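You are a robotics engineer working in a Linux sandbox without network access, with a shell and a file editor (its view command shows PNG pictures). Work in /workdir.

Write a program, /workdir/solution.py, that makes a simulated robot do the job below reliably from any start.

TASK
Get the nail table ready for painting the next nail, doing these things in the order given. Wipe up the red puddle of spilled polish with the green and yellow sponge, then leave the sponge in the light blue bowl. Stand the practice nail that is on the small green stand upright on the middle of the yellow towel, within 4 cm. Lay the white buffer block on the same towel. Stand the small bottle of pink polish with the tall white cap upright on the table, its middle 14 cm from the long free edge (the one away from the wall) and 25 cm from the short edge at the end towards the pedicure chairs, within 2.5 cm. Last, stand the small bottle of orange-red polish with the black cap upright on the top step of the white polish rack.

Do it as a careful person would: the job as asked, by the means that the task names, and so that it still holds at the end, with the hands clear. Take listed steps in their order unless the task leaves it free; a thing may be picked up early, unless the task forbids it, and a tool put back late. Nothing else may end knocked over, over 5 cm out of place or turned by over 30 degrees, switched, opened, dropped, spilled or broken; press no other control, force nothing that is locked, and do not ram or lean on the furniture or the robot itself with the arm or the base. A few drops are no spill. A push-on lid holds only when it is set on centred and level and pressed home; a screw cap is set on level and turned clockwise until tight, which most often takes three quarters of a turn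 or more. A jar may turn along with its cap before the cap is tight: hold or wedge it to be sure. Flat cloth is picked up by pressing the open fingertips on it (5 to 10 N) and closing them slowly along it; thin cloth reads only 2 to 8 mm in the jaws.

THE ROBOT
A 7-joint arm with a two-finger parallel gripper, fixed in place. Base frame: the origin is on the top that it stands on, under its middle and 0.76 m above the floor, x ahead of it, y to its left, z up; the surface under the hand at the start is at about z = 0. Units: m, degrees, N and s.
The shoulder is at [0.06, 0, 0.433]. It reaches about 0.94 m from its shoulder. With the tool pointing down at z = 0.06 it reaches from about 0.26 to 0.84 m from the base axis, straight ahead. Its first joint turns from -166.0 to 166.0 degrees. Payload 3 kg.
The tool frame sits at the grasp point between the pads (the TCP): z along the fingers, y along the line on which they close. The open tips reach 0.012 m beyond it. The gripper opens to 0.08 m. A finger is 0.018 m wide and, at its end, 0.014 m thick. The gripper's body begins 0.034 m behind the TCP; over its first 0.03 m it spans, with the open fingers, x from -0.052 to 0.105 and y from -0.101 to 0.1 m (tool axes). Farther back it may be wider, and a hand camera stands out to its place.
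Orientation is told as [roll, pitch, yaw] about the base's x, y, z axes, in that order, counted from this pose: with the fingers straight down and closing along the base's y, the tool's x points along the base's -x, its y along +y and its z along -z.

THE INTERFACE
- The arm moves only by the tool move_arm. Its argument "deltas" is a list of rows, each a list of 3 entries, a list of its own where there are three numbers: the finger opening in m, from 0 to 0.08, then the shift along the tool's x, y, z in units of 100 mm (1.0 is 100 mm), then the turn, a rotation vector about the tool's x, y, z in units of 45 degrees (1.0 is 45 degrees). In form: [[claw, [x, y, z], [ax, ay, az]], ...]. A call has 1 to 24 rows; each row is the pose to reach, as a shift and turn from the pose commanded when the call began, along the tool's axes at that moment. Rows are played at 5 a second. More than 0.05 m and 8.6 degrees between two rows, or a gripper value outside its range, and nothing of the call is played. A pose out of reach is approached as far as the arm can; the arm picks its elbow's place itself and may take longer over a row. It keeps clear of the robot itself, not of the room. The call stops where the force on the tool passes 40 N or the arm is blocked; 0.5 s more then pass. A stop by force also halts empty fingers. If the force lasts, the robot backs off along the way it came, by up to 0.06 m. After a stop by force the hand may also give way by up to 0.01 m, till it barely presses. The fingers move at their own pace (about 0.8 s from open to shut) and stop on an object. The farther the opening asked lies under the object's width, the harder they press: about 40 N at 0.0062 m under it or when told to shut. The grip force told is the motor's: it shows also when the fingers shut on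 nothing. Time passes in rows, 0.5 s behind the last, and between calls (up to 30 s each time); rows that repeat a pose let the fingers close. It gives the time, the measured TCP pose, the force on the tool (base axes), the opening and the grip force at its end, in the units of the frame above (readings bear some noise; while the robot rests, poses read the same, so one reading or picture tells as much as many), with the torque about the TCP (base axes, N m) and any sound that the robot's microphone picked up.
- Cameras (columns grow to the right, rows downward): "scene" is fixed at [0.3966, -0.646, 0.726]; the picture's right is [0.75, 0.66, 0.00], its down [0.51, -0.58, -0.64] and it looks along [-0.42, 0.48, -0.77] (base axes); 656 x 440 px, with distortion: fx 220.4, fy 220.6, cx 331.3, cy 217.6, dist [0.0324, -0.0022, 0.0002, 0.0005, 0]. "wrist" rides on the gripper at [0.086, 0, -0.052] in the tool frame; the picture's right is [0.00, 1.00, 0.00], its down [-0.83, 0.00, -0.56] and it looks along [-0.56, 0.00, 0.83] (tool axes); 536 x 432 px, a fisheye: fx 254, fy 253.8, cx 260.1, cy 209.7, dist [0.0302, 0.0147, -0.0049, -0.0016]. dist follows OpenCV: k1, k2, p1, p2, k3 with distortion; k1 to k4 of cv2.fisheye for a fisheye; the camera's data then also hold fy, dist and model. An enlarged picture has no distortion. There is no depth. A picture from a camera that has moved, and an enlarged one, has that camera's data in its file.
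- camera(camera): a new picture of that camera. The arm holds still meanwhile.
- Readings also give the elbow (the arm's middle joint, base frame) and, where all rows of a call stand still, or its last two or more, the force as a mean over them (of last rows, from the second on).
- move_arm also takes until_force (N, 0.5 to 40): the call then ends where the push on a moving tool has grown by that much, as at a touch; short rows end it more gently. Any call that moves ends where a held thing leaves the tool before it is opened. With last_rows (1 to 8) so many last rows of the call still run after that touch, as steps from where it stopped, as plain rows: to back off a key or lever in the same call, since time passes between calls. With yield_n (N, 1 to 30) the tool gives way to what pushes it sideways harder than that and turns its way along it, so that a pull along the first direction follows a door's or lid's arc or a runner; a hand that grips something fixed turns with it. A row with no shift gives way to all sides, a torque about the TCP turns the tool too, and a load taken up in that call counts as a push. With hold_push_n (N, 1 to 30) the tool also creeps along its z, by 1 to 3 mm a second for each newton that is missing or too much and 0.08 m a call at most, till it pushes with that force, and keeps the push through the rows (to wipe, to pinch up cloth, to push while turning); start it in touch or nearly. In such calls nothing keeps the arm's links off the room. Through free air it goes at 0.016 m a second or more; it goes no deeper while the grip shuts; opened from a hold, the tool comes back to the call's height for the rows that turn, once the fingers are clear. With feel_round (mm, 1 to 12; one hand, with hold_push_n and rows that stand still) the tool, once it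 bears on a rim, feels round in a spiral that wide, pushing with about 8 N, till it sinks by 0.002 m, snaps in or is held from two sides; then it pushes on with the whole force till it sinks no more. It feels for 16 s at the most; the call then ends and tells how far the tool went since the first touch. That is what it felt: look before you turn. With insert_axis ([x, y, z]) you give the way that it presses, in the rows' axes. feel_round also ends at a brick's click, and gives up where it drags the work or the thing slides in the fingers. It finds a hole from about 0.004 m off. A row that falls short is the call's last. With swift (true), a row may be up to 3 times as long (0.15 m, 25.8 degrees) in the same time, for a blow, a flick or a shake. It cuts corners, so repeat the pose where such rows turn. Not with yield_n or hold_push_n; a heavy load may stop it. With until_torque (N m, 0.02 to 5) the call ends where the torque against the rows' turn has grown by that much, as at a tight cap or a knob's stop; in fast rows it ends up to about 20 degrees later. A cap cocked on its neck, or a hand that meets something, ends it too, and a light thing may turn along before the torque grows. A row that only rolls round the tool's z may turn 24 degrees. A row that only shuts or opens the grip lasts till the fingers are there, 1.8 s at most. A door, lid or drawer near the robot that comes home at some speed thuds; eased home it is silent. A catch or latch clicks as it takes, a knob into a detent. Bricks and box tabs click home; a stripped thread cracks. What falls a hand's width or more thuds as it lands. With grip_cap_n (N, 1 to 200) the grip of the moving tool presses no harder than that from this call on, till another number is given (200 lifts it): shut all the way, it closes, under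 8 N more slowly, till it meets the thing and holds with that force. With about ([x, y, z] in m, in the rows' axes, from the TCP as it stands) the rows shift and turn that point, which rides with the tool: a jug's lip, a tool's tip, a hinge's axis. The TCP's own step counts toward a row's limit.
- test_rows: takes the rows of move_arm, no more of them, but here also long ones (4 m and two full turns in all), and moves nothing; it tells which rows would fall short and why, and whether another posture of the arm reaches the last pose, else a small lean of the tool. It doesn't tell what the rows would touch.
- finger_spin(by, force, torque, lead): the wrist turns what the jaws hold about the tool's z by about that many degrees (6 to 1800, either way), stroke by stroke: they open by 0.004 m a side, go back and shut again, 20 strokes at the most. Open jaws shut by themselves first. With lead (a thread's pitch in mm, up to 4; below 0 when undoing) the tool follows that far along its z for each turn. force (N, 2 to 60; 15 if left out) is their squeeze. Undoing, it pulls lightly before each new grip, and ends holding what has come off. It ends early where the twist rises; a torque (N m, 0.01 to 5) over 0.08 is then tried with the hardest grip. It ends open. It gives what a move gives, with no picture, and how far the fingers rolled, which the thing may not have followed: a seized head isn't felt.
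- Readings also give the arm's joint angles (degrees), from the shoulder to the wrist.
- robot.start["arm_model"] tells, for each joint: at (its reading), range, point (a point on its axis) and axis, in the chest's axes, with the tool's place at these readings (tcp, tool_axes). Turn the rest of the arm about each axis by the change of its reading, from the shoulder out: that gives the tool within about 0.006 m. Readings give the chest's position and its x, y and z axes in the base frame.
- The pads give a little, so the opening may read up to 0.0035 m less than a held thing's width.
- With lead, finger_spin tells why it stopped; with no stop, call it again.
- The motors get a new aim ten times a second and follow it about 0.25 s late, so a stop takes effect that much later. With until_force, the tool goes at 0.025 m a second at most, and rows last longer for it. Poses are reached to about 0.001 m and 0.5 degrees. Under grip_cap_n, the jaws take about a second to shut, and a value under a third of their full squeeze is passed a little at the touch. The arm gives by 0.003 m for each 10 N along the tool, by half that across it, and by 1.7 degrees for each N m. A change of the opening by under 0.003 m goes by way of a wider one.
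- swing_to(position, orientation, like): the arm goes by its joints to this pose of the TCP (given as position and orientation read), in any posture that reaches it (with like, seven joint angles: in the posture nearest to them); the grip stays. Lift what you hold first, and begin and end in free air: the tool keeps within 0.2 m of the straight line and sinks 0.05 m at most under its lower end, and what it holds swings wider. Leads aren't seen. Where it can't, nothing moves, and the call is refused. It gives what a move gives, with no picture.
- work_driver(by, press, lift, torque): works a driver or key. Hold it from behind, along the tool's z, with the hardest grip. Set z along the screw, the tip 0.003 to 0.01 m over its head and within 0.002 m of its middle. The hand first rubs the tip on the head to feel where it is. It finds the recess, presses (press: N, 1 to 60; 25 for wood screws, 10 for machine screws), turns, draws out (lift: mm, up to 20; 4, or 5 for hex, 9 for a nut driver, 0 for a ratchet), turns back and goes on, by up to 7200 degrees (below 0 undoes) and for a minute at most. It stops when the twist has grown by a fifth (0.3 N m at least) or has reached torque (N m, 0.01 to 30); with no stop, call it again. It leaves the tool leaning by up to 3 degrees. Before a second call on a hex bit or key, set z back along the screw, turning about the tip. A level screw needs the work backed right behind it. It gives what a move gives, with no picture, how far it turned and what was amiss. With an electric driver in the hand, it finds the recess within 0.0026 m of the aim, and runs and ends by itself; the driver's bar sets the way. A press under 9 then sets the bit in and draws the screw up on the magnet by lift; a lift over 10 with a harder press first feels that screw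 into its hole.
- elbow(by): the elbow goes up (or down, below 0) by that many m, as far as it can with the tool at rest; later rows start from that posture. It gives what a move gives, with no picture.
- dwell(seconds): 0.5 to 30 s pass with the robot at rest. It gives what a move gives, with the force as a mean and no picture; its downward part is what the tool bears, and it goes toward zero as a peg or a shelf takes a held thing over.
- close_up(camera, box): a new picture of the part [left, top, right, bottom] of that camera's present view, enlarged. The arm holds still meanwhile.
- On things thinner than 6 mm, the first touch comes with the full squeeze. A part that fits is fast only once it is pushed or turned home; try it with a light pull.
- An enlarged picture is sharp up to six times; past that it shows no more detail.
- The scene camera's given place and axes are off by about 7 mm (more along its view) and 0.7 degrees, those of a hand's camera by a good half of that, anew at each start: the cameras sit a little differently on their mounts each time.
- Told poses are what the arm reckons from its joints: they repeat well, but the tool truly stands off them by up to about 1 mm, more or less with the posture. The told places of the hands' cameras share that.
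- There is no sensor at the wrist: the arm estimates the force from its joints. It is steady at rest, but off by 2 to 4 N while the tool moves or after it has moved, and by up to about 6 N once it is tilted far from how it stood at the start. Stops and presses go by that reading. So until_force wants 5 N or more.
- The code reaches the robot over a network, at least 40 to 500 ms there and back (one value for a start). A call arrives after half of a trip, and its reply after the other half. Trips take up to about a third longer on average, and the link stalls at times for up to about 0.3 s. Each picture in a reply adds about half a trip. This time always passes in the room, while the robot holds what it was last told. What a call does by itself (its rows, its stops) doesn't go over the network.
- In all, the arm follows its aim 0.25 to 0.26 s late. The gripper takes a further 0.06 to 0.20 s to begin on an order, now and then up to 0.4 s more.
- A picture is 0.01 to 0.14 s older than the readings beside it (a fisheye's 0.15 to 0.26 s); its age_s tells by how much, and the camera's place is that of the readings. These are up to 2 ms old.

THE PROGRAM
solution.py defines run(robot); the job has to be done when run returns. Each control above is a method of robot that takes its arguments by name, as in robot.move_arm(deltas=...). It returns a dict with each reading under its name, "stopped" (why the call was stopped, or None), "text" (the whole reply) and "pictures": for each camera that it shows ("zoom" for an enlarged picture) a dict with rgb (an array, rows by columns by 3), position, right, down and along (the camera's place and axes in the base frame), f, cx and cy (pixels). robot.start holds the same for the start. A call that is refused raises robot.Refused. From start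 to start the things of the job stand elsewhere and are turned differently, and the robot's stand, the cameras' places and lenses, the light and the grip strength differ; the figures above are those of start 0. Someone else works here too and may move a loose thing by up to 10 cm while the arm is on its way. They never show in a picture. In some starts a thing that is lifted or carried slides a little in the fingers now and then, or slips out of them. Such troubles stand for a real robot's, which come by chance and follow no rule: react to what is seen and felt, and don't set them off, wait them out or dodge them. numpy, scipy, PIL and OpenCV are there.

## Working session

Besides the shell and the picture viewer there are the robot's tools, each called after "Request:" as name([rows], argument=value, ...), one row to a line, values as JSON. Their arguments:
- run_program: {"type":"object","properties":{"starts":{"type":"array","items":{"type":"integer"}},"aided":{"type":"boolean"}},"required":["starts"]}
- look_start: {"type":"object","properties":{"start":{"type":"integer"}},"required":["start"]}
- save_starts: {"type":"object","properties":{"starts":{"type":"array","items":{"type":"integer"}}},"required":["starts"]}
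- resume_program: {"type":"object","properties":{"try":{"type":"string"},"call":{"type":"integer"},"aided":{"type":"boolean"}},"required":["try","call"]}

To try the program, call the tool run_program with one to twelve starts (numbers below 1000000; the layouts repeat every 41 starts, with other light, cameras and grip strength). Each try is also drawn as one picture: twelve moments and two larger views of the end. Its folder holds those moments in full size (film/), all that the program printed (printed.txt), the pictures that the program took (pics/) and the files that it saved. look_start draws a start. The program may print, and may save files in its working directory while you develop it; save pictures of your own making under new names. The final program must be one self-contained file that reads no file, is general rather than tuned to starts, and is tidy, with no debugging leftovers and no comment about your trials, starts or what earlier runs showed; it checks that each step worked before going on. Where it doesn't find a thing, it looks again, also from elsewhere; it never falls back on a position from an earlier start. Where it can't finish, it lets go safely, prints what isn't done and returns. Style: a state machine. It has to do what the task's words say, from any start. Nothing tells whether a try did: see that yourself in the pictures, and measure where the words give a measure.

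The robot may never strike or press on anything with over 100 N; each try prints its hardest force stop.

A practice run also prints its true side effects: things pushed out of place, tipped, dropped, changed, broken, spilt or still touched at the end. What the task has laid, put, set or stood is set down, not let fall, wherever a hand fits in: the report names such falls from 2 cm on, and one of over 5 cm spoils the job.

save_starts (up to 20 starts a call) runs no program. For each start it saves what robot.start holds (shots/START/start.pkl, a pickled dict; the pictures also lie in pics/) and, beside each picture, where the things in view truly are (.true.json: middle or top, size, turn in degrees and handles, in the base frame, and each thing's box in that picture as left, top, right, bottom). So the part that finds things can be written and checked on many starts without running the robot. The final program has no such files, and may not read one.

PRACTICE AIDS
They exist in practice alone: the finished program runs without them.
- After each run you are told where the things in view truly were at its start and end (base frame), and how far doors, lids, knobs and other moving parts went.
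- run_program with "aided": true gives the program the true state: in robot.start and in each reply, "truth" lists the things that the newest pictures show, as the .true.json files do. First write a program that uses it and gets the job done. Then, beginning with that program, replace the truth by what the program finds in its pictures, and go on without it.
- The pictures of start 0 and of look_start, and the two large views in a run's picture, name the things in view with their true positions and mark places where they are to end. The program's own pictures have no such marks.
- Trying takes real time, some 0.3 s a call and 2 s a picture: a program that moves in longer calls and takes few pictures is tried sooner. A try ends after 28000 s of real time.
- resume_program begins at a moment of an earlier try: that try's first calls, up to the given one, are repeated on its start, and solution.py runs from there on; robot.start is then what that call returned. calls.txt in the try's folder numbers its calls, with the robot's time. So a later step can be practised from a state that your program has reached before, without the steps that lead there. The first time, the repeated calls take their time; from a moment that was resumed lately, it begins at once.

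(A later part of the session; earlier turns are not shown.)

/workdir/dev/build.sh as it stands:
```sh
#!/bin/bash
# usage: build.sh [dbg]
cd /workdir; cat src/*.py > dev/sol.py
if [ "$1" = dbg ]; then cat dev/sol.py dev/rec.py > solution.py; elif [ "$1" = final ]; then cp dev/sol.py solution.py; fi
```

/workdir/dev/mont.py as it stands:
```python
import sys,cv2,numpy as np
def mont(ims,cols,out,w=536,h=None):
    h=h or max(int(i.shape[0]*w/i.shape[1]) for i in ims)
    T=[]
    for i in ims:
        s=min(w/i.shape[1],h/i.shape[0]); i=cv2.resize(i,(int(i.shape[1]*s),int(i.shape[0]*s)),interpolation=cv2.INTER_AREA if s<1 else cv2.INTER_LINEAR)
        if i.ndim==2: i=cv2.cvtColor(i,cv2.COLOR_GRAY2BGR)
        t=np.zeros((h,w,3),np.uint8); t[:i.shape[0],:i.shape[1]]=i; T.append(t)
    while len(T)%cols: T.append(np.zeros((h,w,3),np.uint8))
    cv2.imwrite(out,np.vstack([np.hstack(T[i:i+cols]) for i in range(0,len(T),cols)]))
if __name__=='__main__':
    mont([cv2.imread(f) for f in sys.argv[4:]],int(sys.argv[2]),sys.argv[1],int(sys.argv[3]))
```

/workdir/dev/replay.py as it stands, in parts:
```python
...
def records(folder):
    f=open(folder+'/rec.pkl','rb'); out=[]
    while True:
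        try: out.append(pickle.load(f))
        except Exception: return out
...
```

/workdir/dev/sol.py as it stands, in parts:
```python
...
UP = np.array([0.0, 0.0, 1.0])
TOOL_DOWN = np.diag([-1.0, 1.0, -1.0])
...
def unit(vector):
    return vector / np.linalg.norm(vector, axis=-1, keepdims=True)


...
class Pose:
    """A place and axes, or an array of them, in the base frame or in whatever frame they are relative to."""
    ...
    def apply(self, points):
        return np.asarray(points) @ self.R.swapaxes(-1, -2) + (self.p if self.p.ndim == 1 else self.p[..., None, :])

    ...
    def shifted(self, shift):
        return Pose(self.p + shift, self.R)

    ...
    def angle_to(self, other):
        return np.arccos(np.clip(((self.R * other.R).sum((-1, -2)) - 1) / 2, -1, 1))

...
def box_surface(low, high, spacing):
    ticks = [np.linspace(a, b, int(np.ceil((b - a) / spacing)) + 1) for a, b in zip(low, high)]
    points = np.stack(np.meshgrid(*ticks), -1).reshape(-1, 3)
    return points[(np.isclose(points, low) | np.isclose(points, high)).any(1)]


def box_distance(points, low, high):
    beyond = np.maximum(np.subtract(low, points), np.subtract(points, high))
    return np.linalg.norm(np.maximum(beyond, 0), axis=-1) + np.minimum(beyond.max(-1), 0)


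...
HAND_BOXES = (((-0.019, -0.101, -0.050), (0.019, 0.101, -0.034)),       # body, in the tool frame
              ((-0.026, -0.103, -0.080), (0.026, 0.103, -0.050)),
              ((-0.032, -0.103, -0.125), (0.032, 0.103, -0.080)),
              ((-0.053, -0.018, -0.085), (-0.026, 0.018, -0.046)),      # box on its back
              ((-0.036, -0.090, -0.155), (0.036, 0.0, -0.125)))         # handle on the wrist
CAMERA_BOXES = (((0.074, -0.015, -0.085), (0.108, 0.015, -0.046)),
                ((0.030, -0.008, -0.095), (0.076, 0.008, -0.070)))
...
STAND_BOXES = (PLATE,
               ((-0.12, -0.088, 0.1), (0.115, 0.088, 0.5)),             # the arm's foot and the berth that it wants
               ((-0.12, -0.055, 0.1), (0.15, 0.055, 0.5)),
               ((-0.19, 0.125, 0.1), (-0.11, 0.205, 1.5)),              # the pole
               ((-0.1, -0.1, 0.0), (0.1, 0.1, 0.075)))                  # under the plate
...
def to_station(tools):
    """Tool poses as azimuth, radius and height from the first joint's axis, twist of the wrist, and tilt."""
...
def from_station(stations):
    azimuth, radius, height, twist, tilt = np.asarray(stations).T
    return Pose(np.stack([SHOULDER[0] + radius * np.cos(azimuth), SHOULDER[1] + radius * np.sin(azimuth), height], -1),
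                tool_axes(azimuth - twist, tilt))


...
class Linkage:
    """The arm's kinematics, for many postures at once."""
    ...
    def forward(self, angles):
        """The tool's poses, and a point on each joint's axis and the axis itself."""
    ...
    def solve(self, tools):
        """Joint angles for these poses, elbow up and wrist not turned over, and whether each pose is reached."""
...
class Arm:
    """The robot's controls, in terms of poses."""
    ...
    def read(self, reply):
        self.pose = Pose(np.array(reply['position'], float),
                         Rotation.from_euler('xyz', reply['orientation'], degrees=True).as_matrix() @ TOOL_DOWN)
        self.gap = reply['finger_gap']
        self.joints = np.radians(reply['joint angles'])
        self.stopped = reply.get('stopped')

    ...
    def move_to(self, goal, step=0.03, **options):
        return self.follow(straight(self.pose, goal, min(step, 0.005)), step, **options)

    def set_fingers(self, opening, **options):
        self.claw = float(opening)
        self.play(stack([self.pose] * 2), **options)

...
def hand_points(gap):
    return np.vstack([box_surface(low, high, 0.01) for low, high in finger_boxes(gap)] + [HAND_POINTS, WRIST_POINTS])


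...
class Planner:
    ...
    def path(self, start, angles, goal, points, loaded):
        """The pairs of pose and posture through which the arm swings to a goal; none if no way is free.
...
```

```bash
cd /workdir; cat > dev/t13.py <<'EOF'
from replay import *
import glob
rows=[]
for f in sorted(glob.glob('runs/01[345]_start*')):
    if not os.path.exists(f+'/rec.pkl'): continue
    R=records(f); link=Linkage(R[0][2]); q=np.radians(R[0][2]['joint angles']); seen=set()
    for i,(n,kw,d) in enumerate(R[1:],1):
        if n=='swing_to':
            like=np.radians(kw['like']); ref=isinstance(d,str)
            way=link.forward(np.linspace(q,like,30))[0].p
            a,b=way[0],way[-1]; u=unit(b-a+1e-9); t=((way-a)@u).clip(0,np.linalg.norm(b-a)); off=np.linalg.norm(way-a-t[:,None]*u,axis=1).max(); sink=min(a[2],b[2])-way[:,2].min()
            key=tuple(np.round(kw['like']))
            dq=np.degrees(like-q)
            if ref and key in seen: continue
            seen.add(key)
            got=np.degrees(like)*0 if ref else np.array(d['joint angles'])-np.degrees(like)
            rows.append((ref,off,sink,abs(dq).max(),abs(got).max(),f,i,np.degrees(q).round(),np.degrees(like).round()))
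        if isinstance(d,dict) and 'joint angles' in d: q=np.radians(d['joint angles'])
print(len(rows))
for r in rows:
    if r[0] or r[2]>.03 or r[3]>95 or r[4]>25: print('REF' if r[0] else 'ok ',f'off={r[1]:.3f} sink={r[2]:.3f} dq={r[3]:.0f} got={r[4]:.0f}',r[5][5:],r[6],r[7].astype(int),r[8].astype(int))
EOF
python dev/t13.py
```

```text
950
ok  off=0.054 sink=0.010 dq=154 got=4 013_start14 59 [-32  12  -3 151 -42  29 -35] [  26   20   -8  156   78  -16 -190]
ok  off=0.070 sink=0.000 dq=108 got=0 013_start14 67 [  21   31   -7  157   46  -21 -155] [ -8  -6  -2 164 -62  16 -76]
ok  off=0.017 sink=0.012 dq=97 got=4 013_start17 68 [ 76  39  -2  95 -39  48 -74] [  75   52   -1   81   -5   18 -171]
ok  off=0.079 sink=0.019 dq=143 got=1 013_start17 119 [  33   13    6  152   59   33 -151] [ 15  20   3 164 -42 -32  -8]
ok  off=0.089 sink=0.002 dq=125 got=0 013_start17 121 [ 55  16  -4 162  52 -28  -1] [ 44  27 -18 126 -73   6 101]
ok  off=0.021 sink=0.001 dq=65 got=44 013_start20 44 [-40   2 -22 160   8  28  12] [-105    0    1  160    9   39    9]
ok  off=0.073 sink=0.000 dq=106 got=4 013_start20 57 [ -6  -2  16 159 -61  14 -84] [  38   32   -5  153   46  -21 -164]
ok  off=0.013 sink=0.004 dq=96 got=1 013_start20 75 [  28   67    4   68   -8   26 -174] [ 39  56  -6  85 -33  37 -79]
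ok  off=0.048 sink=0.000 dq=107 got=0 013_start20 108 [  48   54    3   70   -2   66 -174] [ 39  20  -5 133 -40  28 -67]
ok  off=0.084 sink=0.020 dq=145 got=2 013_start9 126 [  22   13    5  151   53   36 -153] [  3  21   3 164 -48 -32  -8]
ok  off=0.035 sink=0.001 dq=102 got=1 013_start9 127 [  2  20   5 164 -46 -31  -9] [ 48  17  -5 161  55 -28  -2]
REF off=0.047 sink=0.018 dq=145 got=0 015_start14 133 [ -22    6   12  156   96   22 -142] [  8  15  -2 167  24 -31   3]
REF off=0.035 sink=0.016 dq=132 got=0 015_start14 135 [ -22    4   12  157   93   22 -139] [ 10  22  -5 148  32 -20  -8]
REF off=0.062 sink=0.016 dq=145 got=0 015_start15 138 [  -1    7    9  156   98   21 -142] [ 20  15  -2 167  25 -31   3]
REF off=0.040 sink=0.015 dq=131 got=0 015_start15 140 [  -1    4    9  157   96   21 -139] [ 21  22  -5 148  34 -20  -8]
REF off=0.021 sink=0.013 dq=98 got=0 015_start15 160 [   3    4    5  151   86   18 -121] [ 28  17  -9 147  50 -15 -23]
ok  off=0.081 sink=0.000 dq=140 got=2 015_start24 76 [ 15  31   6 156 -49 -21 -22] [  35   12   12  154   90   11 -133]
REF off=0.040 sink=0.036 dq=103 got=0 015_start24 137 [  21    5    4  149   88   16 -120] [ 74  28 -43 140  64  -4 -16]
REF off=0.016 sink=0.002 dq=87 got=0 015_start24 139 [  21    3    4  150   85   17 -116] [ 50  28 -18 135  74 -13 -30]
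REF off=0.046 sink=0.020 dq=139 got=0 015_start24 159 [  15    5    7  155  100   19 -139] [ 39  16  -4 164  44 -29   1]
ok  off=0.013 sink=0.000 dq=127 got=1 015_start27 81 [ 43  21   0 144  -3   5   5] [  28   32   17  135   63   10 -122]
ok  off=0.082 sink=0.019 dq=145 got=2 015_start27 141 [  28   13    6  152   57   34 -152] [  8  20   3 164 -48 -31  -7]
ok  off=0.028 sink=0.001 dq=98 got=0 015_start33 122 [47 46  1 89 -2 55 -6] [  17   21    4  139   25   20 -104]
ok  off=0.088 sink=0.019 dq=147 got=0 015_start33 133 [ -23   13    4  152   55   35 -153] [-45  21   4 162 -55 -30  -6]
ok  off=0.014 sink=0.000 dq=101 got=9 015_start35 92 [  59  -16    0  158    0   37 -180] [ 77   0  -3 154 -50  21 -79]
REF off=0.022 sink=0.016 dq=114 got=0 015_start35 136 [ -30    4    7  150   69   27 -124] [ -3  15  -4 150  23 -16  -9]
REF off=0.043 sink=0.013 dq=154 got=0 015_start35 155 [ -35   12    9  152   87   24 -145] [  7  15 -16 169   5 -32   8]
REF off=0.036 sink=0.013 dq=137 got=0 015_start35 159 [ -35    7    9  155   83   25 -141] [ -6  21  -2 149  16 -21  -3]
```

```bash
cd /workdir; cat > dev/t13.py <<'EOF'
from replay import *
import glob
rows=[]
for f in sorted(glob.glob('runs/01[345]_start*')):
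    if not os.path.exists(f+'/rec.pkl'): continue
    R=records(f); link=Linkage(R[0][2]); q=np.radians(R[0][2]['joint angles']); seen=set()
    for i,(n,kw,d) in enumerate(R[1:],1):
        if n=='swing_to':
            like=np.radians(kw['like']); ref=isinstance(d,str)
            W,P,A=link.forward(np.linspace(q,like,30)); way=W.p
            key=tuple(np.round(kw['like']))
            if ref and key in seen: continue
            seen.add(key)
            lean=np.degrees(np.arccos(-W.R[:,2,2]))
            sl=Rotation.from_matrix(W.R[0].T@W.R[-1]).as_rotvec(); S=Pose(way,W.R[0]@Rotation.from_rotvec(np.linspace(0,1,30)[:,None]*sl).as_matrix())
            up=W.R[:,2,:]; dev=np.degrees(np.arccos((up@up[0]).clip(-1,1)))
            H=W.apply(hand_points(.03)); cl=min(box_distance(H,*b).min() for b in STAND_BOXES)
            st=to_station(W[[0,-1]])
            rows.append((ref,lean[0],lean.max(),lean[-1],np.degrees(W.angle_to(S).max()),dev.max(),cl,f[5:],i,st))
        if isinstance(d,dict) and 'joint angles' in d: q=np.radians(d['joint angles'])
for r in rows:
    if r[0] or r[4]>20 or r[2]>max(r[1],r[3])+10: print('REF' if r[0] else 'ok ','lean %.0f %.0f %.0f offslerp=%.0f dev=%.0f cl=%.3f'%r[1:7],r[7],r[8],' '.join('(%.0f %.2f %.2f %.0f %.0f)'%(np.degrees(s[0]),s[1],s[2],np.degrees(s[3]),np.degrees(s[4])) for s in r[9]))
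EOF
python dev/t13.py; dev/lg 015_start24 'CARRY .orange' 22
```

```text
ok  lean 20 20 20 offslerp=21 dev=21 cl=0.152 013_start14 59 (-38 0.38 0.16 -78 20) (-6 0.37 0.16 -136 20)
ok  lean 30 30 30 offslerp=27 dev=27 cl=0.131 013_start17 119 (45 0.37 0.16 -89 -30) (38 0.39 0.18 -29 -30)
ok  lean 30 30 30 offslerp=28 dev=28 cl=0.138 013_start9 126 (34 0.37 0.16 -97 -30) (28 0.38 0.18 -33 -30)
REF lean 30 30 30 offslerp=21 dev=21 cl=0.141 015_start14 133 (-10 0.38 0.18 -49 -30) (-5 0.40 0.20 15 -30)
REF lean 30 30 30 offslerp=16 dev=16 cl=0.150 015_start14 135 (-10 0.38 0.19 -50 -30) (-5 0.51 0.20 15 -30)
REF lean 30 30 30 offslerp=21 dev=21 cl=0.135 015_start15 138 (7 0.38 0.18 -48 -30) (6 0.40 0.20 16 -30)
REF lean 30 30 30 offslerp=16 dev=15 cl=0.153 015_start15 140 (6 0.38 0.19 -48 -30) (6 0.51 0.20 16 -30)
REF lean 30 30 30 offslerp=9 dev=9 cl=0.211 015_start15 160 (6 0.44 0.23 -41 -30) (6 0.51 0.23 16 -30)
REF lean 30 30 30 offslerp=12 dev=12 cl=0.214 015_start24 137 (22 0.45 0.23 -38 -30) (17 0.53 0.23 26 -30)
REF lean 30 30 30 offslerp=9 dev=9 cl=0.212 015_start24 139 (21 0.45 0.24 -38 -30) (17 0.53 0.20 26 -30)
REF lean 30 30 30 offslerp=19 dev=18 cl=0.138 015_start24 159 (20 0.39 0.19 -44 -30) (17 0.40 0.20 26 -30)
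ok  lean 30 30 30 offslerp=28 dev=28 cl=0.136 015_start27 141 (40 0.37 0.15 -92 -30) (33 0.38 0.18 -33 -30)
ok  lean 30 30 30 offslerp=28 dev=28 cl=0.137 015_start33 133 (-12 0.37 0.16 -95 -30) (-18 0.38 0.18 -37 -30)
REF lean 30 30 30 offslerp=14 dev=13 cl=0.204 015_start35 136 (-22 0.44 0.23 -59 -30) (-13 0.51 0.23 7 -30)
REF lean 30 30 30 offslerp=24 dev=24 cl=0.133 015_start35 155 (-24 0.39 0.17 -60 -30) (-13 0.40 0.20 7 -30)
REF lean 30 30 30 offslerp=18 dev=18 cl=0.152 015_start35 159 (-25 0.39 0.18 -60 -30) (-13 0.51 0.20 7 -30)
CARRY [orange-red polish]
 chosen p=[0.588 0.148 0.119] az=16 r=0.55 tw=25 tilt=-30 clear [0.012]
 path n=5 top=0.23 cost=8.4
 134 swing 0 t=254 p=[0.316 0.1555 0.2299] F=[-1. 0.3 0.2] gap=0.0211 q=[ 24 -2 4 154 6 58 -175] 
 135 swing 0 t=256 p=[0.3975 0.1676 0.2302] F=[-2.4 0. 0.9] gap=0.0211 q=[ 18 1 -1 151 40 47 -144] 
 136 swing 0 t=258 p=[0.4812 0.1657 0.2294] F=[-1.9 -1.1 0. ] gap=0.0211 q=[ 21 5 4 149 88 16 -120] 
 137 swing_to REFUSED it found no way there; nothing moved
!!! Refused('it found no way there; nothing moved')
RECOVER [orange-red polish]
 138 1 t=260 p=[0.48 0.1639 0.2392] F=[-0.8 -1.1 -0.7] gap=0.0211 q=[ 21 3 4 150 85 17 -116] 
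CARRY [orange-red polish]
 chosen p=[0.588 0.148 0.119] az=16 r=0.55 tw=25 tilt=-30 clear [0.012]
 path n=1 top=0.20 cost=4.7
 139 swing_to REFUSED it found no way there; nothing moved
!!! Refused('it found no way there; nothing moved')
RECOVER [orange-red polish]
 140 1 t=261 p=[0.4786 0.1618 0.2488] F=[-0.8 -0.6 -0.8] gap=0.0211 q=[ 21 1 3 151 82 17 -113] 
CARRY [orange-red polish]
 chosen p=[0.588 0.148 0.119] az=16 r=0.55 tw=25 tilt=-30 clear [0.012]
 path n=1 top=0.20 cost=4.7
 141 swing_to REFUSED it found no way there; nothing moved
!!! Refused('it found no way there; nothing moved')
RECOVER [orange-red polish]
```

```bash
cd /workdir; cat > dev/probe2.py <<'EOF'


def run(robot):
    arm=Arm(robot); link=Linkage(robot.start)
    def go(q,like=True,lift=0.08):
        q=np.radians(q); t=link.forward(q[None])[0][0].shifted(lift*UP)
        q2=q
        o=Rotation.from_matrix(t.R @ TOOL_DOWN).as_euler('xyz', degrees=True)
        try:
            kw=dict(like=np.degrees(q2).tolist()) if like else {}
            arm.read(robot.swing_to(position=t.p.tolist(),orientation=o.tolist(),**kw)); print('  ok',np.degrees(q).round(),'->',np.degrees(arm.joints).round(), arm.stopped); return True
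        except robot.Refused as e: print('  REF',np.degrees(q).round(),e); return False
    azimuth, radius, _, twist, tilt = to_station(arm.pose)
    arm.move_to(from_station([azimuth, .38, 0.38, twist, tilt]), 0.04)
    home=[20,-5,0,140,0,40,0]
    A=[21,5,4,149,88,16,-120]; B=[50,28,-18,135,74,-13,-30]; C=[20,15,-2,167,25,-31,3]; D=[21,22,-5,148,34,-20,-8]
    for lift in (0.0,):
        for G in (B,C,D):
            print('home->G'); go(home,lift=0); go(G,lift=lift)
            print('G->A'); go(A,lift=lift)
            print('home->A->G'); go(home,lift=0); go(A,lift=lift); 
            if not go(G,lift=lift):
                print('no like'); go(G,False,lift=lift)
                print('halves'); go(home,lift=0); go(A,lift=lift)
                for s in (.25,.5,.75,1): go(np.array(A)+s*(np.array(G)-A),lift=lift)
EOF
dev/build.sh; cat dev/sol.py dev/probe2.py > solution.py
```

```text
(no output)
```

Request:
run_program(starts=[24], aided=true)

```text
start 24: the program ran to its end; ended at 61 s after 19 calls; force stops 0; side effects: sponge was laid on the spill, not wiped over it; picture: runs/016_start24/film.png
truly, at the start (base frame, m): sponge middle [0.122, -0.168, 0.016]; soak bowl middle [0.258, -0.331, 0.028], turned -95.0 degrees; practice nail on the green stand middle [0.34, 0.26, 0.013], turned -10.0 degrees; yellow hand towel middle [0.287, 0.682, 0.003], its own corners [[0.133, 0.532, 0.003], [0.415, 0.527, 0.003], [0.431, 0.814, 0.003], [0.148, 0.82, 0.003]], 100% lying open; white buffer block middle [0.196, 0.303, 0.013], turned 100.0 degrees; pink polish middle [0.2, 0.2, 0.025], turned -90.0 degrees; nail table top [0.255, 0.125, 0.0], turned 0.0 degrees; coral polish middle [0.26, 0.13, 0.025], turned -70.0 degrees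; top step of the polish rack top [0.585, 0.04, 0.061], turned 0.0 degrees; nail lamp key middle [0.36, 0.4, 0.099], slid to -0.0 (shut 0.0, open 0.002); nail lamp middle [0.4, 0.4, 0.049], turned 0.0 degrees; black polish brush cap middle [0.523, 0.17, 0.054], turned -88.0 degrees; coral polish brush cap middle [0.26, 0.13, 0.042], turned -70.0 degrees; pink polish brush cap middle [0.2, 0.2, 0.042], turned -90.0 degrees; black polish middle [0.523, 0.17, 0.037], turned -88.0 degrees; white polish brush cap middle [0.523, 0.105, 0.054], turned -84.0 degrees
truly, at the end (base frame, m): sponge middle [0.122, -0.168, 0.016]; soak bowl middle [0.258, -0.331, 0.028], turned -95.0 degrees; practice nail on the green stand middle [0.34, 0.26, 0.013], turned -10.0 degrees; yellow hand towel middle [0.287, 0.682, 0.003], its own corners [[0.133, 0.532, 0.003], [0.415, 0.527, 0.003], [0.431, 0.814, 0.003], [0.148, 0.82, 0.003]], 100% lying open; white buffer block middle [0.196, 0.303, 0.013], turned 100.0 degrees; pink polish middle [0.2, 0.2, 0.025], turned -90.0 degrees; nail table top [0.255, 0.125, 0.0], turned 0.0 degrees; coral polish middle [0.26, 0.13, 0.025], turned -70.0 degrees; top step of the polish rack top [0.585, 0.04, 0.061], turned 0.0 degrees; teal polish brush cap middle [0.587, 0.025, 0.104], turned -94.0 degrees; taupe polish brush cap middle [0.587, 0.08, 0.104], turned -95.0 degrees; yellow polish brush cap middle [0.587, -0.03, 0.104], turned -80.0 degrees; teal polish middle [0.587, 0.025, 0.087], turned -94.0 degrees; taupe polish middle [0.587, 0.08, 0.087], turned -95.0 degrees; mint polish brush cap middle [0.523, 0.04, 0.054], turned -101.0 degrees; yellow polish middle [0.587, -0.03, 0.087], turned -80.0 degrees
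truly, parts that move: nail lamp key slides from 0 (shut) to 2 (open) mm: -0 at the start, -0 to -0 on the way, -0 at the end
home->G
  ok [ 20.  -5.   0. 140.   0.  40.   0.] -> [ 22.  -5.  -2. 140.  -0.  40.   0.] None
  ok [ 50.  28. -18. 135.  74. -13. -30.] -> [ 52.  28. -20. 136.  70. -12. -26.] None
G->A
  ok [  21.    5.    4.  149.   88.   16. -120.] -> [  27.    5.   -2.  149.   88.   16. -119.] None
home->A->G
  ok [ 20.  -5.   0. 140.   0.  40.   0.] -> [ 23.  -5.  -3. 140.  -0.  40.   0.] None
  ok [  21.    5.    4.  149.   88.   16. -120.] -> [  27.    5.   -2.  149.   88.   16. -120.] None
  ok [ 50.  28. -18. 135.  74. -13. -30.] -> [ 50.  28. -18. 135.  74. -13. -30.] None
home->G
  ok [ 20.  -5.   0. 140.   0.  40.   0.] -> [ 25.  -5.  -5. 140.  -1.  40.   1.] None
  ok [ 20.  15.  -2. 167.  25. -31.   3.] -> [ 17.  15.   1. 167.  26. -31.   2.] None
G->A
  ok [  21.    5.    4.  149.   88.   16. -120.] -> [  18.    5.    7.  149.   87.   16. -119.] None
home->A->G
  ok [ 20.  -5.   0. 140.   0.  40.   0.] -> [ 14.  -5.   6. 140.   1.  40.  -1.] None
  ok [  21.    5.    4.  149.   88.   16. -120.] -> [  18.    5.    7.  149.   88.   16. -120.] None
  ok [ 20.  15.  -2. 167.  25. -31.   3.] -> [ 19.  15.  -1. 167.  26. -31.   3.] None
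home->G
  ok [ 20.  -5.   0. 140.   0.  40.   0.] -> [ 22.  -5.  -2. 140.  -0.  40.   0.] None
  ok [ 21.  22.  -5. 148.  34. -20.  -8.] -> [ 21.  22.  -6. 148.  33. -20.  -7.] None
G->A
  ok [  21.    5.    4.  149.   88.   16. -120.] -> [  20.    5.    5.  149.   89.   16. -121.] None
home->A->G
  ok [ 20.  -5.   0. 140.   0.  40.   0.] -> [ 16.  -5.   4. 140.   1.  40.  -1.] None
  ok [  21.    5.    4.  149.   88.   16. -120.] -> [  20.    5.    5.  149.   88.   16. -120.] None
  ok [ 21.  22.  -5. 148.  34. -20.  -8.] -> [ 22.  22.  -6. 148.  32. -20.  -6.] None
```

```bash
cd /workdir; cat > dev/x.py <<'EOF'
from replay import *
R=records('runs/015_start24')
out=[]
for i in (134,135,136,137,139):
    print(i,R[i][1]); out.append(R[i][1])
print(R[136][2]['text'])
open('dev/probe2.py','w').write('''

K=%r
def run(robot):
    arm=Arm(robot); link=Linkage(robot.start)
    def go(kw):
        try: arm.read(robot.swing_to(**kw)); print('  ok',np.degrees(arm.joints).round(), arm.stopped); return True
        except robot.Refused as e: print('  REF',e); return False
    azimuth, radius, _, twist, tilt = to_station(arm.pose)
    arm.move_to(from_station([azimuth, .38, 0.38, twist, tilt]), 0.04)
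    for gap in (.08,.02,0):
        arm.set_fingers(gap); print(gap)
        for k in (0,1,2,3,2,4): go(K[k])
''' % out)
EOF
python dev/x.py; cat dev/sol.py dev/probe2.py > solution.py
```

```text
134 {'position': [0.3160926518769548, 0.15625797149146928, 0.23], 'orientation': [0.0, -29.900603386237034, -161.30060246960846], 'like': [28.396976743009766, -2.1931941011895724, 0.47969137878370205, 153.8730042627171, 5.977758495927319, 57.97411617527964, -174.34687372689993]}
135 {'position': [0.39705317351784847, 0.16785328677761144, 0.23], 'orientation': [0.0, -29.933735590824693, 129.2300657677598], 'like': [15.167323804293927, 1.1408766232243996, 2.506340899514491, 151.35895126130757, 39.451445109663, 46.815243017713804, -143.88934203774275]}
136 {'position': [0.48138161184567463, 0.16647004480455382, 0.23], 'orientation': [0.0, -29.966867795412348, 59.760734005128086], 'like': [17.259248103075635, 5.433739476168074, 7.49866941095362, 148.69765838137084, 87.46235702151331, 16.04186179685725, -118.95528513905954]}
137 {'position': [0.5674294350795717, 0.15166041438026587, 0.23], 'orientation': [7.951386703658792e-16, -29.999999999999993, -9.708597757503656], 'like': [73.86753390982466, 27.52123359410582, -42.699408533910415, 139.7488765606089, 63.50351015731999, -3.852197546864966, -16.38806076077532]}
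139 {'position': [0.5674294350795717, 0.15166041438026587, 0.19627406610312548], 'orientation': [7.951386703658792e-16, -29.999999999999993, -9.708597757503656], 'like': [50.27158196753579, 28.216419409992007, -17.58190710276056, 135.16397711684485, 73.79766563329561, -13.386859645712333, -29.90081121090434]}
time_s: 258.3
position: [0.4812, 0.1657, 0.2294]
orientation: [-0.1, -30.1, 59.7]
ft_force: [-1.9, -1.1, 0.0]
wrist_torque: [0.34, 0.06, -0.12]
finger_gap: 0.0211
gripper_force: 18.1
joint angles: [20.9, 5.4, 3.8, 148.7, 88.1, 16.4, -119.5]
elbow: [0.163, 0.045, 0.74]
chest position: [-0.0, -0.0002, 0.433]
chest axes: [[1.0, 0.0, 0.0], [0.0, 1.0, 0.0], [0.0, 0.0, 1.0]]
```

Request:
run_program(starts=[24], aided=true)

```text
start 24: the program ran to its end; ended at 63 s after 22 calls; force stops 0; side effects: sponge was laid on the spill, not wiped over it; picture: runs/017_start24/film.png
truly, at the start (base frame, m): sponge middle [0.122, -0.168, 0.016]; soak bowl middle [0.258, -0.331, 0.028], turned -95.0 degrees; practice nail on the green stand middle [0.34, 0.26, 0.013], turned -10.0 degrees; yellow hand towel middle [0.287, 0.682, 0.003], its own corners [[0.133, 0.532, 0.003], [0.415, 0.527, 0.003], [0.431, 0.814, 0.003], [0.148, 0.82, 0.003]], 100% lying open; white buffer block middle [0.196, 0.303, 0.013], turned 100.0 degrees; pink polish middle [0.2, 0.2, 0.025], turned -90.0 degrees; nail table top [0.255, 0.125, 0.0], turned 0.0 degrees; coral polish middle [0.26, 0.13, 0.025], turned -70.0 degrees; top step of the polish rack top [0.585, 0.04, 0.061], turned 0.0 degrees; nail lamp key middle [0.36, 0.4, 0.099], slid to -0.0 (shut 0.0, open 0.002); nail lamp middle [0.4, 0.4, 0.049], turned 0.0 degrees; black polish brush cap middle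 [0.523, 0.17, 0.054], turned -88.0 degrees; coral polish brush cap middle [0.26, 0.13, 0.042], turned -70.0 degrees; pink polish brush cap middle [0.2, 0.2, 0.042], turned -90.0 degrees; black polish middle [0.523, 0.17, 0.037], turned -88.0 degrees; white polish brush cap middle [0.523, 0.105, 0.054], turned -84.0 degrees
truly, at the end (base frame, m): sponge middle [0.122, -0.168, 0.016]; soak bowl middle [0.258, -0.331, 0.028], turned -95.0 degrees; practice nail on the green stand middle [0.34, 0.26, 0.013], turned -10.0 degrees; yellow hand towel middle [0.287, 0.682, 0.003], its own corners [[0.133, 0.532, 0.003], [0.415, 0.527, 0.003], [0.431, 0.814, 0.003], [0.148, 0.82, 0.003]], 100% lying open; white buffer block middle [0.196, 0.303, 0.013], turned 100.0 degrees; pink polish middle [0.2, 0.2, 0.025], turned -90.0 degrees; nail table top [0.255, 0.125, 0.0], turned 0.0 degrees; coral polish middle [0.26, 0.13, 0.025], turned -70.0 degrees; top step of the polish rack top [0.585, 0.04, 0.061], turned 0.0 degrees; taupe polish brush cap middle [0.587, 0.08, 0.104], turned -95.0 degrees; black polish brush cap middle [0.523, 0.17, 0.054], turned -88.0 degrees; taupe polish middle [0.587, 0.08, 0.087], turned -95.0 degrees; white polish brush cap middle [0.523, 0.105, 0.054], turned -84.0 degrees; teal polish brush cap middle [0.587, 0.025, 0.104], turned -94.0 degrees; teal polish middle [0.587, 0.025, 0.087], turned -94.0 degrees; black polish middle [0.523, 0.17, 0.037], turned -88.0 degrees
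truly, parts that move: nail lamp key slides from 0 (shut) to 2 (open) mm: -0 at the start, -0 to -0 on the way, -0 at the end
0.08
  ok [  30.   -2.   -2.  154.    6.   58. -174.] None
  ok [  24.    1.   -6.  151.   40.   47. -144.] None
  ok [  18.    5.    7.  149.   87.   16. -119.] None
  ok [ 73.  27. -42. 140.  63.  -4. -17.] None
  ok [  21.    6.    4.  149.   88.   16. -119.] None
  ok [ 53.  28. -21. 136.  69. -12. -25.] None
0.02
  ok [  34.   -2.   -5.  154.    6.   58. -174.] None
  ok [  27.    1.  -10.  152.   40.   47. -144.] None
  ok [  18.    6.    7.  149.   88.   16. -119.] None
  ok [ 74.  28. -43. 140.  62.  -4. -15.] None
  ok [  18.    5.    6.  149.   88.   16. -119.] None
  ok [ 52.  28. -19. 135.  75. -13. -31.] None
0
  ok [  33.   -2.   -4.  154.    6.   58. -174.] None
  ok [  27.    1.   -9.  152.   40.   47. -144.] None
  ok [  20.    5.    5.  149.   88.   17. -119.] None
  ok [ 74.  27. -43. 140.  61.  -4. -14.] None
  ok [  19.    6.    6.  149.   88.   16. -119.] None
  ok [ 52.  29. -19. 135.  76. -13. -32.] None
```

```bash
cd /workdir; cat > dev/t13.py <<'EOF'
from replay import *
import glob
rows=[]
BODY=np.vstack([box_surface(low, high, 0.008) for low, high in HAND_BOXES]); CAM=np.vstack([box_surface(low, high, 0.008) for low, high in CAMERA_BOXES])
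for f in sorted(glob.glob('runs/01[345]_start*')):
    if not os.path.exists(f+'/rec.pkl'): continue
    R=records(f); link=Linkage(R[0][2]); q=np.radians(R[0][2]['joint angles']); seen=set(); gap=.08; gf=0
    for i,(n,kw,d) in enumerate(R[1:],1):
        if n=='swing_to' and gf>5 and .018<gap<.0225:
            like=np.radians(kw['like']); ref=isinstance(d,str)
            W,P,A=link.forward(np.linspace(q,like,40)); way=W.p
            key=tuple(np.round(kw['like']))
            if ref and key in seen: continue
            seen.add(key)
            foot=way[0]-[0,0,.058]
            def cl(pts):
                H=W.apply(pts).reshape(-1,3)-foot; r=np.hypot(H[:,0],H[:,1])
                return min(box_distance(np.c_[r,H[:,2]],(-1,0),(.016,.036)).min(),box_distance(np.c_[r,H[:,2]],(-1,0),(.0105,.076)).min())
            st=to_station(W[[0,-1]])
            rows.append((ref,cl(BODY),cl(CAM),f[5:],i,st))
        if isinstance(d,dict) and 'joint angles' in d: q=np.radians(d['joint angles']); gap=d['finger_gap']; gf=d['gripper_force']
print(len(rows))
for r in sorted(rows,key=lambda r:min(r[1:3])):
    if r[0] or min(r[1:3])<.008: print('REF' if r[0] else 'ok ','body %.3f cam %.3f'%r[1:3],r[3],r[4],' '.join('(%.0f %.2f %.2f %.0f %.0f)'%(np.degrees(s[0]),s[1],s[2],np.degrees(s[3]),np.degrees(s[4])) for s in r[5]))
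EOF
python dev/t13.py
```

```text
132
ok  body -0.016 cam 0.033 015_start27 91 (74 0.81 0.23 3 -20) (74 0.81 0.11 4 -20)
ok  body -0.016 cam 0.016 015_start24 144 (24 0.41 0.20 -111 -30) (28 0.38 0.14 -182 -30)
ok  body -0.016 cam -0.015 013_start14 70 (66 0.55 0.23 -55 20) (66 0.55 0.11 -54 20)
ok  body -0.015 cam -0.014 015_start33 79 (27 0.77 0.23 -143 20) (27 0.77 0.11 -143 20)
ok  body -0.015 cam -0.014 013_start17 69 (74 0.82 0.23 -175 30) (75 0.82 0.11 -175 30)
REF body -0.010 cam -0.014 015_start24 139 (21 0.45 0.24 -38 -30) (17 0.53 0.20 26 -30)
ok  body -0.014 cam 0.013 015_start24 143 (21 0.45 0.26 -39 -30) (24 0.41 0.20 -111 -30)
ok  body -0.013 cam 0.052 015_start14 113 (94 0.43 0.23 -166 -40) (94 0.43 0.13 -166 -40)
ok  body -0.013 cam 0.059 015_start35 116 (98 0.33 0.28 -191 -40) (98 0.33 0.13 -192 -40)
ok  body -0.013 cam 0.053 015_start15 118 (93 0.52 0.23 -138 -40) (93 0.52 0.13 -138 -40)
ok  body -0.010 cam 0.055 015_start15 166 (5 0.43 0.26 -41 -30) (5 0.37 0.20 -93 -30)
ok  body -0.010 cam 0.015 015_start15 167 (5 0.37 0.20 -93 -30) (6 0.31 0.14 -144 -30)
REF body -0.010 cam -0.010 015_start24 137 (22 0.45 0.23 -38 -30) (17 0.53 0.23 26 -30)
ok  body -0.010 cam 0.019 015_start24 165 (19 0.39 0.22 -44 -30) (24 0.38 0.18 -113 -30)
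ok  body -0.010 cam 0.018 015_start15 189 (6 0.37 0.19 -93 -30) (6 0.31 0.14 -144 -30)
ok  body -0.010 cam 0.027 015_start14 183 (-10 0.35 0.17 -103 -30) (-12 0.31 0.14 -162 -30)
ok  body -0.010 cam 0.020 015_start24 186 (20 0.39 0.21 -44 -30) (24 0.38 0.17 -113 -30)
ok  body -0.010 cam 0.027 015_start14 162 (-10 0.35 0.18 -104 -30) (-12 0.31 0.14 -162 -30)
ok  body -0.010 cam 0.051 015_start15 144 (6 0.38 0.21 -48 -30) (6 0.34 0.17 -96 -30)
ok  body -0.010 cam 0.048 015_start14 139 (-11 0.38 0.21 -50 -30) (-12 0.35 0.17 -106 -30)
REF body -0.005 cam -0.009 015_start14 135 (-10 0.38 0.19 -50 -30) (-5 0.51 0.20 15 -30)
ok  body -0.009 cam 0.035 015_start24 166 (23 0.38 0.18 -113 -30) (28 0.38 0.14 -182 -30)
ok  body -0.009 cam 0.056 015_start15 188 (6 0.44 0.25 -41 -30) (6 0.37 0.19 -93 -30)
ok  body -0.009 cam 0.044 015_start35 162 (-28 0.37 0.17 -105 -30) (-31 0.35 0.14 -151 -30)
REF body -0.005 cam -0.009 015_start15 140 (6 0.38 0.19 -48 -30) (6 0.51 0.20 16 -30)
ok  body -0.009 cam 0.025 015_start15 145 (6 0.34 0.17 -96 -30) (6 0.31 0.14 -144 -30)
ok  body -0.009 cam 0.022 015_start14 140 (-12 0.35 0.17 -106 -30) (-12 0.31 0.14 -162 -30)
ok  body -0.009 cam 0.035 015_start24 187 (24 0.38 0.17 -113 -30) (28 0.38 0.14 -182 -30)
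ok  body -0.009 cam 0.016 013_start9 128 (22 0.40 0.20 32 -30) (22 0.54 0.20 32 -30)
ok  body -0.008 cam 0.047 013_start17 121 (30 0.40 0.20 30 -30) (30 0.59 0.20 30 -30)
ok  body -0.008 cam 0.051 015_start35 182 (-23 0.36 0.17 -98 -30) (-27 0.34 0.14 -147 -30)
ok  body 0.009 cam -0.007 015_start27 89 (43 0.48 0.23 -59 -20) (58 0.65 0.23 -28 -20)
REF body -0.007 cam 0.023 015_start35 136 (-22 0.44 0.23 -59 -30) (-13 0.51 0.23 7 -30)
ok  body -0.006 cam 0.051 015_start14 161 (-8 0.38 0.22 -45 -30) (-10 0.35 0.18 -104 -30)
ok  body -0.006 cam 0.007 015_start27 143 (26 0.40 0.20 26 -30) (26 0.56 0.20 26 -30)
ok  body -0.006 cam 0.053 013_start17 68 (69 0.70 0.23 -106 30) (75 0.82 0.23 -175 30)
REF body -0.006 cam 0.013 015_start15 160 (6 0.44 0.23 -41 -30) (6 0.51 0.23 16 -30)
ok  body -0.005 cam 0.052 015_start14 182 (-8 0.38 0.21 -45 -30) (-10 0.35 0.17 -104 -30)
REF body -0.002 cam -0.004 015_start35 159 (-25 0.39 0.18 -60 -30) (-13 0.51 0.20 7 -30)
ok  body -0.003 cam 0.055 013_start20 118 (0 0.43 0.16 -75 50) (-13 0.53 0.19 -115 50)
REF body -0.002 cam 0.045 015_start24 159 (20 0.39 0.19 -44 -30) (17 0.40 0.20 26 -30)
ok  body -0.001 cam 0.001 015_start33 135 (-23 0.40 0.20 21 -30) (-23 0.56 0.20 21 -30)
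ok  body -0.001 cam 0.055 015_start35 161 (-25 0.39 0.20 -60 -30) (-28 0.37 0.16 -105 -30)
ok  body -0.000 cam 0.058 015_start35 142 (-22 0.44 0.26 -60 -30) (-36 0.39 0.14 -126 -30)
ok  body 0.001 cam 0.008 015_start35 135 (-30 0.37 0.23 -124 -30) (-22 0.44 0.23 -58 -30)
ok  body 0.001 cam 0.058 015_start24 136 (26 0.38 0.23 -103 -30) (22 0.45 0.23 -38 -30)
ok  body 0.002 cam 0.027 013_start9 127 (28 0.38 0.18 -33 -30) (22 0.40 0.20 32 -30)
ok  body 0.002 cam 0.056 015_start15 117 (60 0.41 0.23 -136 -40) (93 0.52 0.23 -138 -40)
REF body 0.002 cam 0.049 015_start15 138 (7 0.38 0.18 -48 -30) (6 0.40 0.20 16 -30)
ok  body 0.002 cam 0.037 015_start15 182 (6 0.38 0.23 -98 -30) (6 0.44 0.23 -41 -30)
ok  body 0.002 cam 0.036 015_start15 159 (6 0.37 0.23 -97 -30) (6 0.44 0.23 -41 -30)
ok  body 0.003 cam 0.034 013_start17 120 (38 0.39 0.18 -29 -30) (30 0.40 0.20 30 -30)
REF body 0.003 cam 0.051 015_start14 133 (-10 0.38 0.18 -49 -30) (-5 0.40 0.20 15 -30)
ok  body 0.003 cam 0.036 015_start27 142 (33 0.38 0.18 -33 -30) (26 0.40 0.20 26 -30)
ok  body 0.004 cam 0.038 015_start14 154 (-10 0.37 0.19 -104 -30) (-7 0.38 0.19 -44 -30)
ok  body 0.004 cam 0.057 015_start35 181 (-19 0.38 0.20 -49 -30) (-23 0.36 0.17 -98 -30)
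ok  body 0.004 cam 0.037 015_start33 134 (-18 0.38 0.18 -37 -30) (-23 0.40 0.20 21 -30)
ok  body 0.005 cam 0.038 015_start14 176 (-10 0.37 0.19 -103 -30) (-7 0.38 0.19 -44 -30)
ok  body 0.008 cam 0.037 015_start14 132 (-15 0.37 0.17 -113 -30) (-10 0.38 0.18 -49 -30)
REF body 0.011 cam 0.058 015_start35 155 (-24 0.39 0.17 -60 -30) (-13 0.40 0.20 7 -30)
```

```bash
cd /workdir; cat > dev/x.py <<'EOF'
from replay import *
R=records('runs/015_start24')
out=[R[i][1] for i in (134,135,136,137,139)]
open('dev/probe2.py','w').write('''

K=%r
MODEL=%r
def run(robot):
    arm=Arm(robot); link=Linkage(MODEL)
    def go(kw,tag=''):
        try: arm.read(robot.swing_to(**kw)); print(tag,'  ok',np.degrees(arm.joints).round(), arm.pose.p, arm.stopped); return True
        except robot.Refused as e: print(tag,'  REF',e); return False
    def goq(q,tag=''):
        t=link.forward(np.radians(q)[None])[0][0]
        return go(dict(position=t.p.tolist(),orientation=Rotation.from_matrix(t.R @ TOOL_DOWN).as_euler('xyz', degrees=True).tolist(),like=list(map(float,q))),tag)
    def up(kw,dz,**o): return dict(kw,position=(np.array(kw['position'])+dz*UP).tolist(),**o)
    def back(): go(K[2],'back')
    if go(K[3],'same'): back()
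    if go({k:v for k,v in K[3].items() if k!='like'},'nolike'): back()
    if go(up(K[4],.034),'other like'): back()
    A=np.array(K[2]['like']); G=np.array(K[4]['like'])
    for s in (.9,.75,.5,.25):
        if goq(A+s*(G-A),'share %%s'%%s): go(K[4],'rest'); go(K[2],'back'); break
    go(up(K[2],.12),'high')
    if go(up(K[4],.154),'high same'): go(up(K[2],.12),'high')
    back()
''' % (out,{k:R[0][2][k] for k in ('arm_model','chest position')}))
EOF
python dev/x.py; cat dev/sol.py dev/probe2.py > solution.py
```

```text
(no output)
```

Request:
resume_program(try="015_start24", call=136)

```text
start 24: the program ran to its end; ended at 282 s after 13 calls; force stops 0; side effects: polish coral cap is still touched; picture: runs/018_start24/film.png
truly, at the start (base frame, m): sponge middle [0.122, -0.168, 0.016]; soak bowl middle [0.258, -0.331, 0.028], turned -95.0 degrees; practice nail on the green stand middle [0.34, 0.26, 0.013], turned -10.0 degrees; yellow hand towel middle [0.287, 0.682, 0.003], its own corners [[0.133, 0.532, 0.003], [0.415, 0.527, 0.003], [0.431, 0.814, 0.003], [0.148, 0.82, 0.003]], 100% lying open; white buffer block middle [0.196, 0.303, 0.013], turned 100.0 degrees; pink polish middle [0.2, 0.2, 0.025], turned -90.0 degrees; nail table top [0.255, 0.125, 0.0], turned 0.0 degrees; coral polish middle [0.26, 0.13, 0.025], turned -70.0 degrees; top step of the polish rack top [0.585, 0.04, 0.061], turned 0.0 degrees; nail lamp key middle [0.36, 0.4, 0.099], slid to -0.0 (shut 0.0, open 0.002); nail lamp middle [0.4, 0.4, 0.049], turned 0.0 degrees; black polish brush cap middle [0.523, 0.17, 0.054], turned -88.0 degrees; coral polish brush cap middle [0.26, 0.13, 0.042], turned -70.0 degrees; pink polish brush cap middle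 [0.2, 0.2, 0.042], turned -90.0 degrees; black polish middle [0.523, 0.17, 0.037], turned -88.0 degrees; white polish brush cap middle [0.523, 0.105, 0.054], turned -84.0 degrees
truly, at the end (base frame, m): sponge middle [0.26, -0.331, 0.036]; soak bowl middle [0.259, -0.331, 0.028], turned -94.0 degrees; practice nail on the green stand middle [0.294, 0.69, 0.018], turned 30.0 degrees; yellow hand towel middle [0.287, 0.682, 0.003], its own corners [[0.133, 0.532, 0.003], [0.415, 0.527, 0.003], [0.431, 0.814, 0.003], [0.148, 0.82, 0.003]], 100% lying open; white buffer block middle [0.219, 0.626, 0.018], turned 88.0 degrees; pink polish middle [0.024, 0.602, 0.025], turned -33.0 degrees; nail table top [0.255, 0.125, 0.0], turned 0.0 degrees; coral polish middle [0.483, 0.168, 0.197], turned 151.0 degrees; top step of the polish rack top [0.585, 0.04, 0.061], turned 0.0 degrees; coral polish brush cap middle [0.483, 0.168, 0.214], turned 151.0 degrees; black polish brush cap middle [0.523, 0.17, 0.054], turned -88.0 degrees; taupe polish brush cap middle [0.587, 0.08, 0.104], turned -95.0 degrees; white polish brush cap middle [0.523, 0.105, 0.054], turned -84.0 degrees; taupe polish middle [0.587, 0.08, 0.087], turned -95.0 degrees; black polish middle [0.523, 0.17, 0.037], turned -88.0 degrees; teal polish brush cap middle [0.587, 0.025, 0.104], turned -94.0 degrees
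truly, parts that move: nail lamp key slides from 0 (shut) to 2 (open) mm: -0 at the start, -0 to -0 on the way, -0 at the end; sanitiser spray trigger turns from 0 (shut) to 20 (open) degrees: -0 at the start, -0 to -0 on the way, -0 at the end; massage lotion pump slides from 0 (shut) to 13 (open) mm: -0 at the start, -0 to -0 on the way, -0 at the end; dial turns from 0 (shut) to 355 (open) degrees: 0 at the start, 0 to 0 on the way, 0 at the end
same   REF it found no way there; nothing moved
nolike   ok [ 42.  26. -11. 123. 121. -18. -82.] [0.5674 0.1518 0.2297] None
back   ok [  18.    6.    7.  149.   87.   16. -119.] [0.4811 0.1663 0.2295] None
other like   REF it found no way there; nothing moved
share 0.9   REF it found no way there; nothing moved
share 0.75   REF it found no way there; nothing moved
share 0.5   ok [ 32.  17.  -3. 142.  81.   1. -75.] [0.5187 0.1521 0.1964] None
rest   REF it found no way there; nothing moved
back   ok [  18.    6.    6.  149.   88.   16. -119.] [0.4812 0.1663 0.2297] None
high   ok [ -9. -17.  30. 153.  60.  31. -89.] [0.4815 0.1664 0.3496] None
high same   ok [117.  25. -94. 145.  30.  13.  10.] [0.5675 0.1517 0.35  ] None
high   ok [ -9. -17.  30. 153.  59.  31. -88.] [0.4815 0.1666 0.3503] None
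back   ok [  17.    5.    8.  149.   88.   16. -120.] [0.4816 0.166  0.2299] None
```

```bash
cd /workdir; python - <<'EOF'
s=open('dev/probe2.py').read()
s=s[:s.index("    if go(K[3],'same')")]+'''
    A=np.array(K[2]['like']); G=np.array(K[4]['like']); C=np.array([20,15,-2,167,25,-31,3.]); e=np.eye(7)
    for d in (-35,-70,50):
        goq(A+d*e[0],'A%d'%d)
        if goq(G+d*e[0],' G'): goq(A+d*e[0],' A')
        if goq(C+d*e[0],' C'): goq(A+d*e[0],' A')
    back()
    go(up(K[2],.1),'hi')
    for dz in (.1,.06,.03,.015,0):
        t=link.forward(np.radians(G)[None])[0].shifted(dz*UP); goq(np.degrees(link.solve(t)[0][0]),'G+%s'%dz)
'''
open('dev/probe2.py','w').write(s)
EOF
cat dev/sol.py dev/probe2.py > solution.py
```

```text
(no output)
```

Request:
resume_program(try="015_start24", call=136)

```text
start 24: the program ran to its end; ended at 288 s after 16 calls; force stops 0; side effects: polish coral cap is still touched; picture: runs/019_start24/film.png
truly, at the start (base frame, m): sponge middle [0.122, -0.168, 0.016]; soak bowl middle [0.258, -0.331, 0.028], turned -95.0 degrees; practice nail on the green stand middle [0.34, 0.26, 0.013], turned -10.0 degrees; yellow hand towel middle [0.287, 0.682, 0.003], its own corners [[0.133, 0.532, 0.003], [0.415, 0.527, 0.003], [0.431, 0.814, 0.003], [0.148, 0.82, 0.003]], 100% lying open; white buffer block middle [0.196, 0.303, 0.013], turned 100.0 degrees; pink polish middle [0.2, 0.2, 0.025], turned -90.0 degrees; nail table top [0.255, 0.125, 0.0], turned 0.0 degrees; coral polish middle [0.26, 0.13, 0.025], turned -70.0 degrees; top step of the polish rack top [0.585, 0.04, 0.061], turned 0.0 degrees; nail lamp key middle [0.36, 0.4, 0.099], slid to -0.0 (shut 0.0, open 0.002); nail lamp middle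 [0.4, 0.4, 0.049], turned 0.0 degrees; black polish brush cap middle [0.523, 0.17, 0.054], turned -88.0 degrees; coral polish brush cap middle [0.26, 0.13, 0.042], turned -70.0 degrees; pink polish brush cap middle [0.2, 0.2, 0.042], turned -90.0 degrees; black polish middle [0.523, 0.17, 0.037], turned -88.0 degrees; white polish brush cap middle [0.523, 0.105, 0.054], turned -84.0 degrees
truly, at the end (base frame, m): sponge middle [0.26, -0.331, 0.036]; soak bowl middle [0.259, -0.331, 0.028], turned -94.0 degrees; practice nail on the green stand middle [0.294, 0.69, 0.018], turned 30.0 degrees; yellow hand towel middle [0.287, 0.682, 0.003], its own corners [[0.133, 0.532, 0.003], [0.415, 0.527, 0.003], [0.431, 0.814, 0.003], [0.148, 0.82, 0.003]], 100% lying open; white buffer block middle [0.219, 0.626, 0.018], turned 88.0 degrees; pink polish middle [0.024, 0.602, 0.025], turned -33.0 degrees; nail table top [0.255, 0.125, 0.0], turned 0.0 degrees; coral polish middle [0.57, 0.151, 0.163], turned 82.0 degrees; top step of the polish rack top [0.585, 0.04, 0.061], turned 0.0 degrees; coral polish brush cap middle [0.57, 0.151, 0.181], turned 82.0 degrees; taupe polish brush cap middle [0.587, 0.08, 0.104], turned -95.0 degrees; black polish brush cap middle [0.523, 0.17, 0.054], turned -88.0 degrees; taupe polish middle [0.587, 0.08, 0.087], turned -95.0 degrees; white polish brush cap middle [0.523, 0.105, 0.054], turned -84.0 degrees; teal polish brush cap middle [0.587, 0.025, 0.104], turned -94.0 degrees; black polish middle [0.523, 0.17, 0.037], turned -88.0 degrees
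truly, parts that move: nail lamp key slides from 0 (shut) to 2 (open) mm: -0 at the start, -0 to -0 on the way, -0 at the end; sanitiser spray trigger turns from 0 (shut) to 20 (open) degrees: -0 at the start, -0 to -0 on the way, -0 at the end; massage lotion pump slides from 0 (shut) to 13 (open) mm: -0 at the start, -0 to -0 on the way, -0 at the end
A-35   ok [ -16.    5.    6.  149.   87.   16. -118.] [ 0.5013 -0.1049  0.2303] None
 G   REF it found no way there; nothing moved
 C   REF it found no way there; nothing moved
A-70   ok [ -51.    5.    6.  149.   88.   16. -120.] [ 0.3601 -0.339   0.2295] None
 G   REF it found no way there; nothing moved
 C   REF it found no way there; nothing moved
A50   ok [  60.    5.   15.  149.   88.   15. -119.] [0.2033 0.4292 0.2305] None
 G   REF it found no way there; nothing moved
 C   REF it found no way there; nothing moved
back   ok [  20.    5.    5.  149.   87.   16. -118.] [0.4819 0.1662 0.2304] None
hi   ok [ -8. -14.  30. 153.  64.  27. -92.] [0.4815 0.1663 0.3295] None
G+0.1   ok [ 13.   4.  -0. 142. -62.  12.  81.] [0.5675 0.1519 0.2962] None
G+0.06   ok [ 21.  11. -10. 139. -75.   9.  94.] [0.568  0.1514 0.2559] None
G+0.03   ok [ 71.  27. -40. 140.  61.  -5. -15.] [0.5683 0.1514 0.2263] None
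G+0.015   ok [ 63.  28. -31. 138.  69.  -8. -23.] [0.568  0.1517 0.2108] None
G+0   ok [ 53.  28. -20. 137.  68. -13. -24.] [0.5673 0.1514 0.1967] None
```

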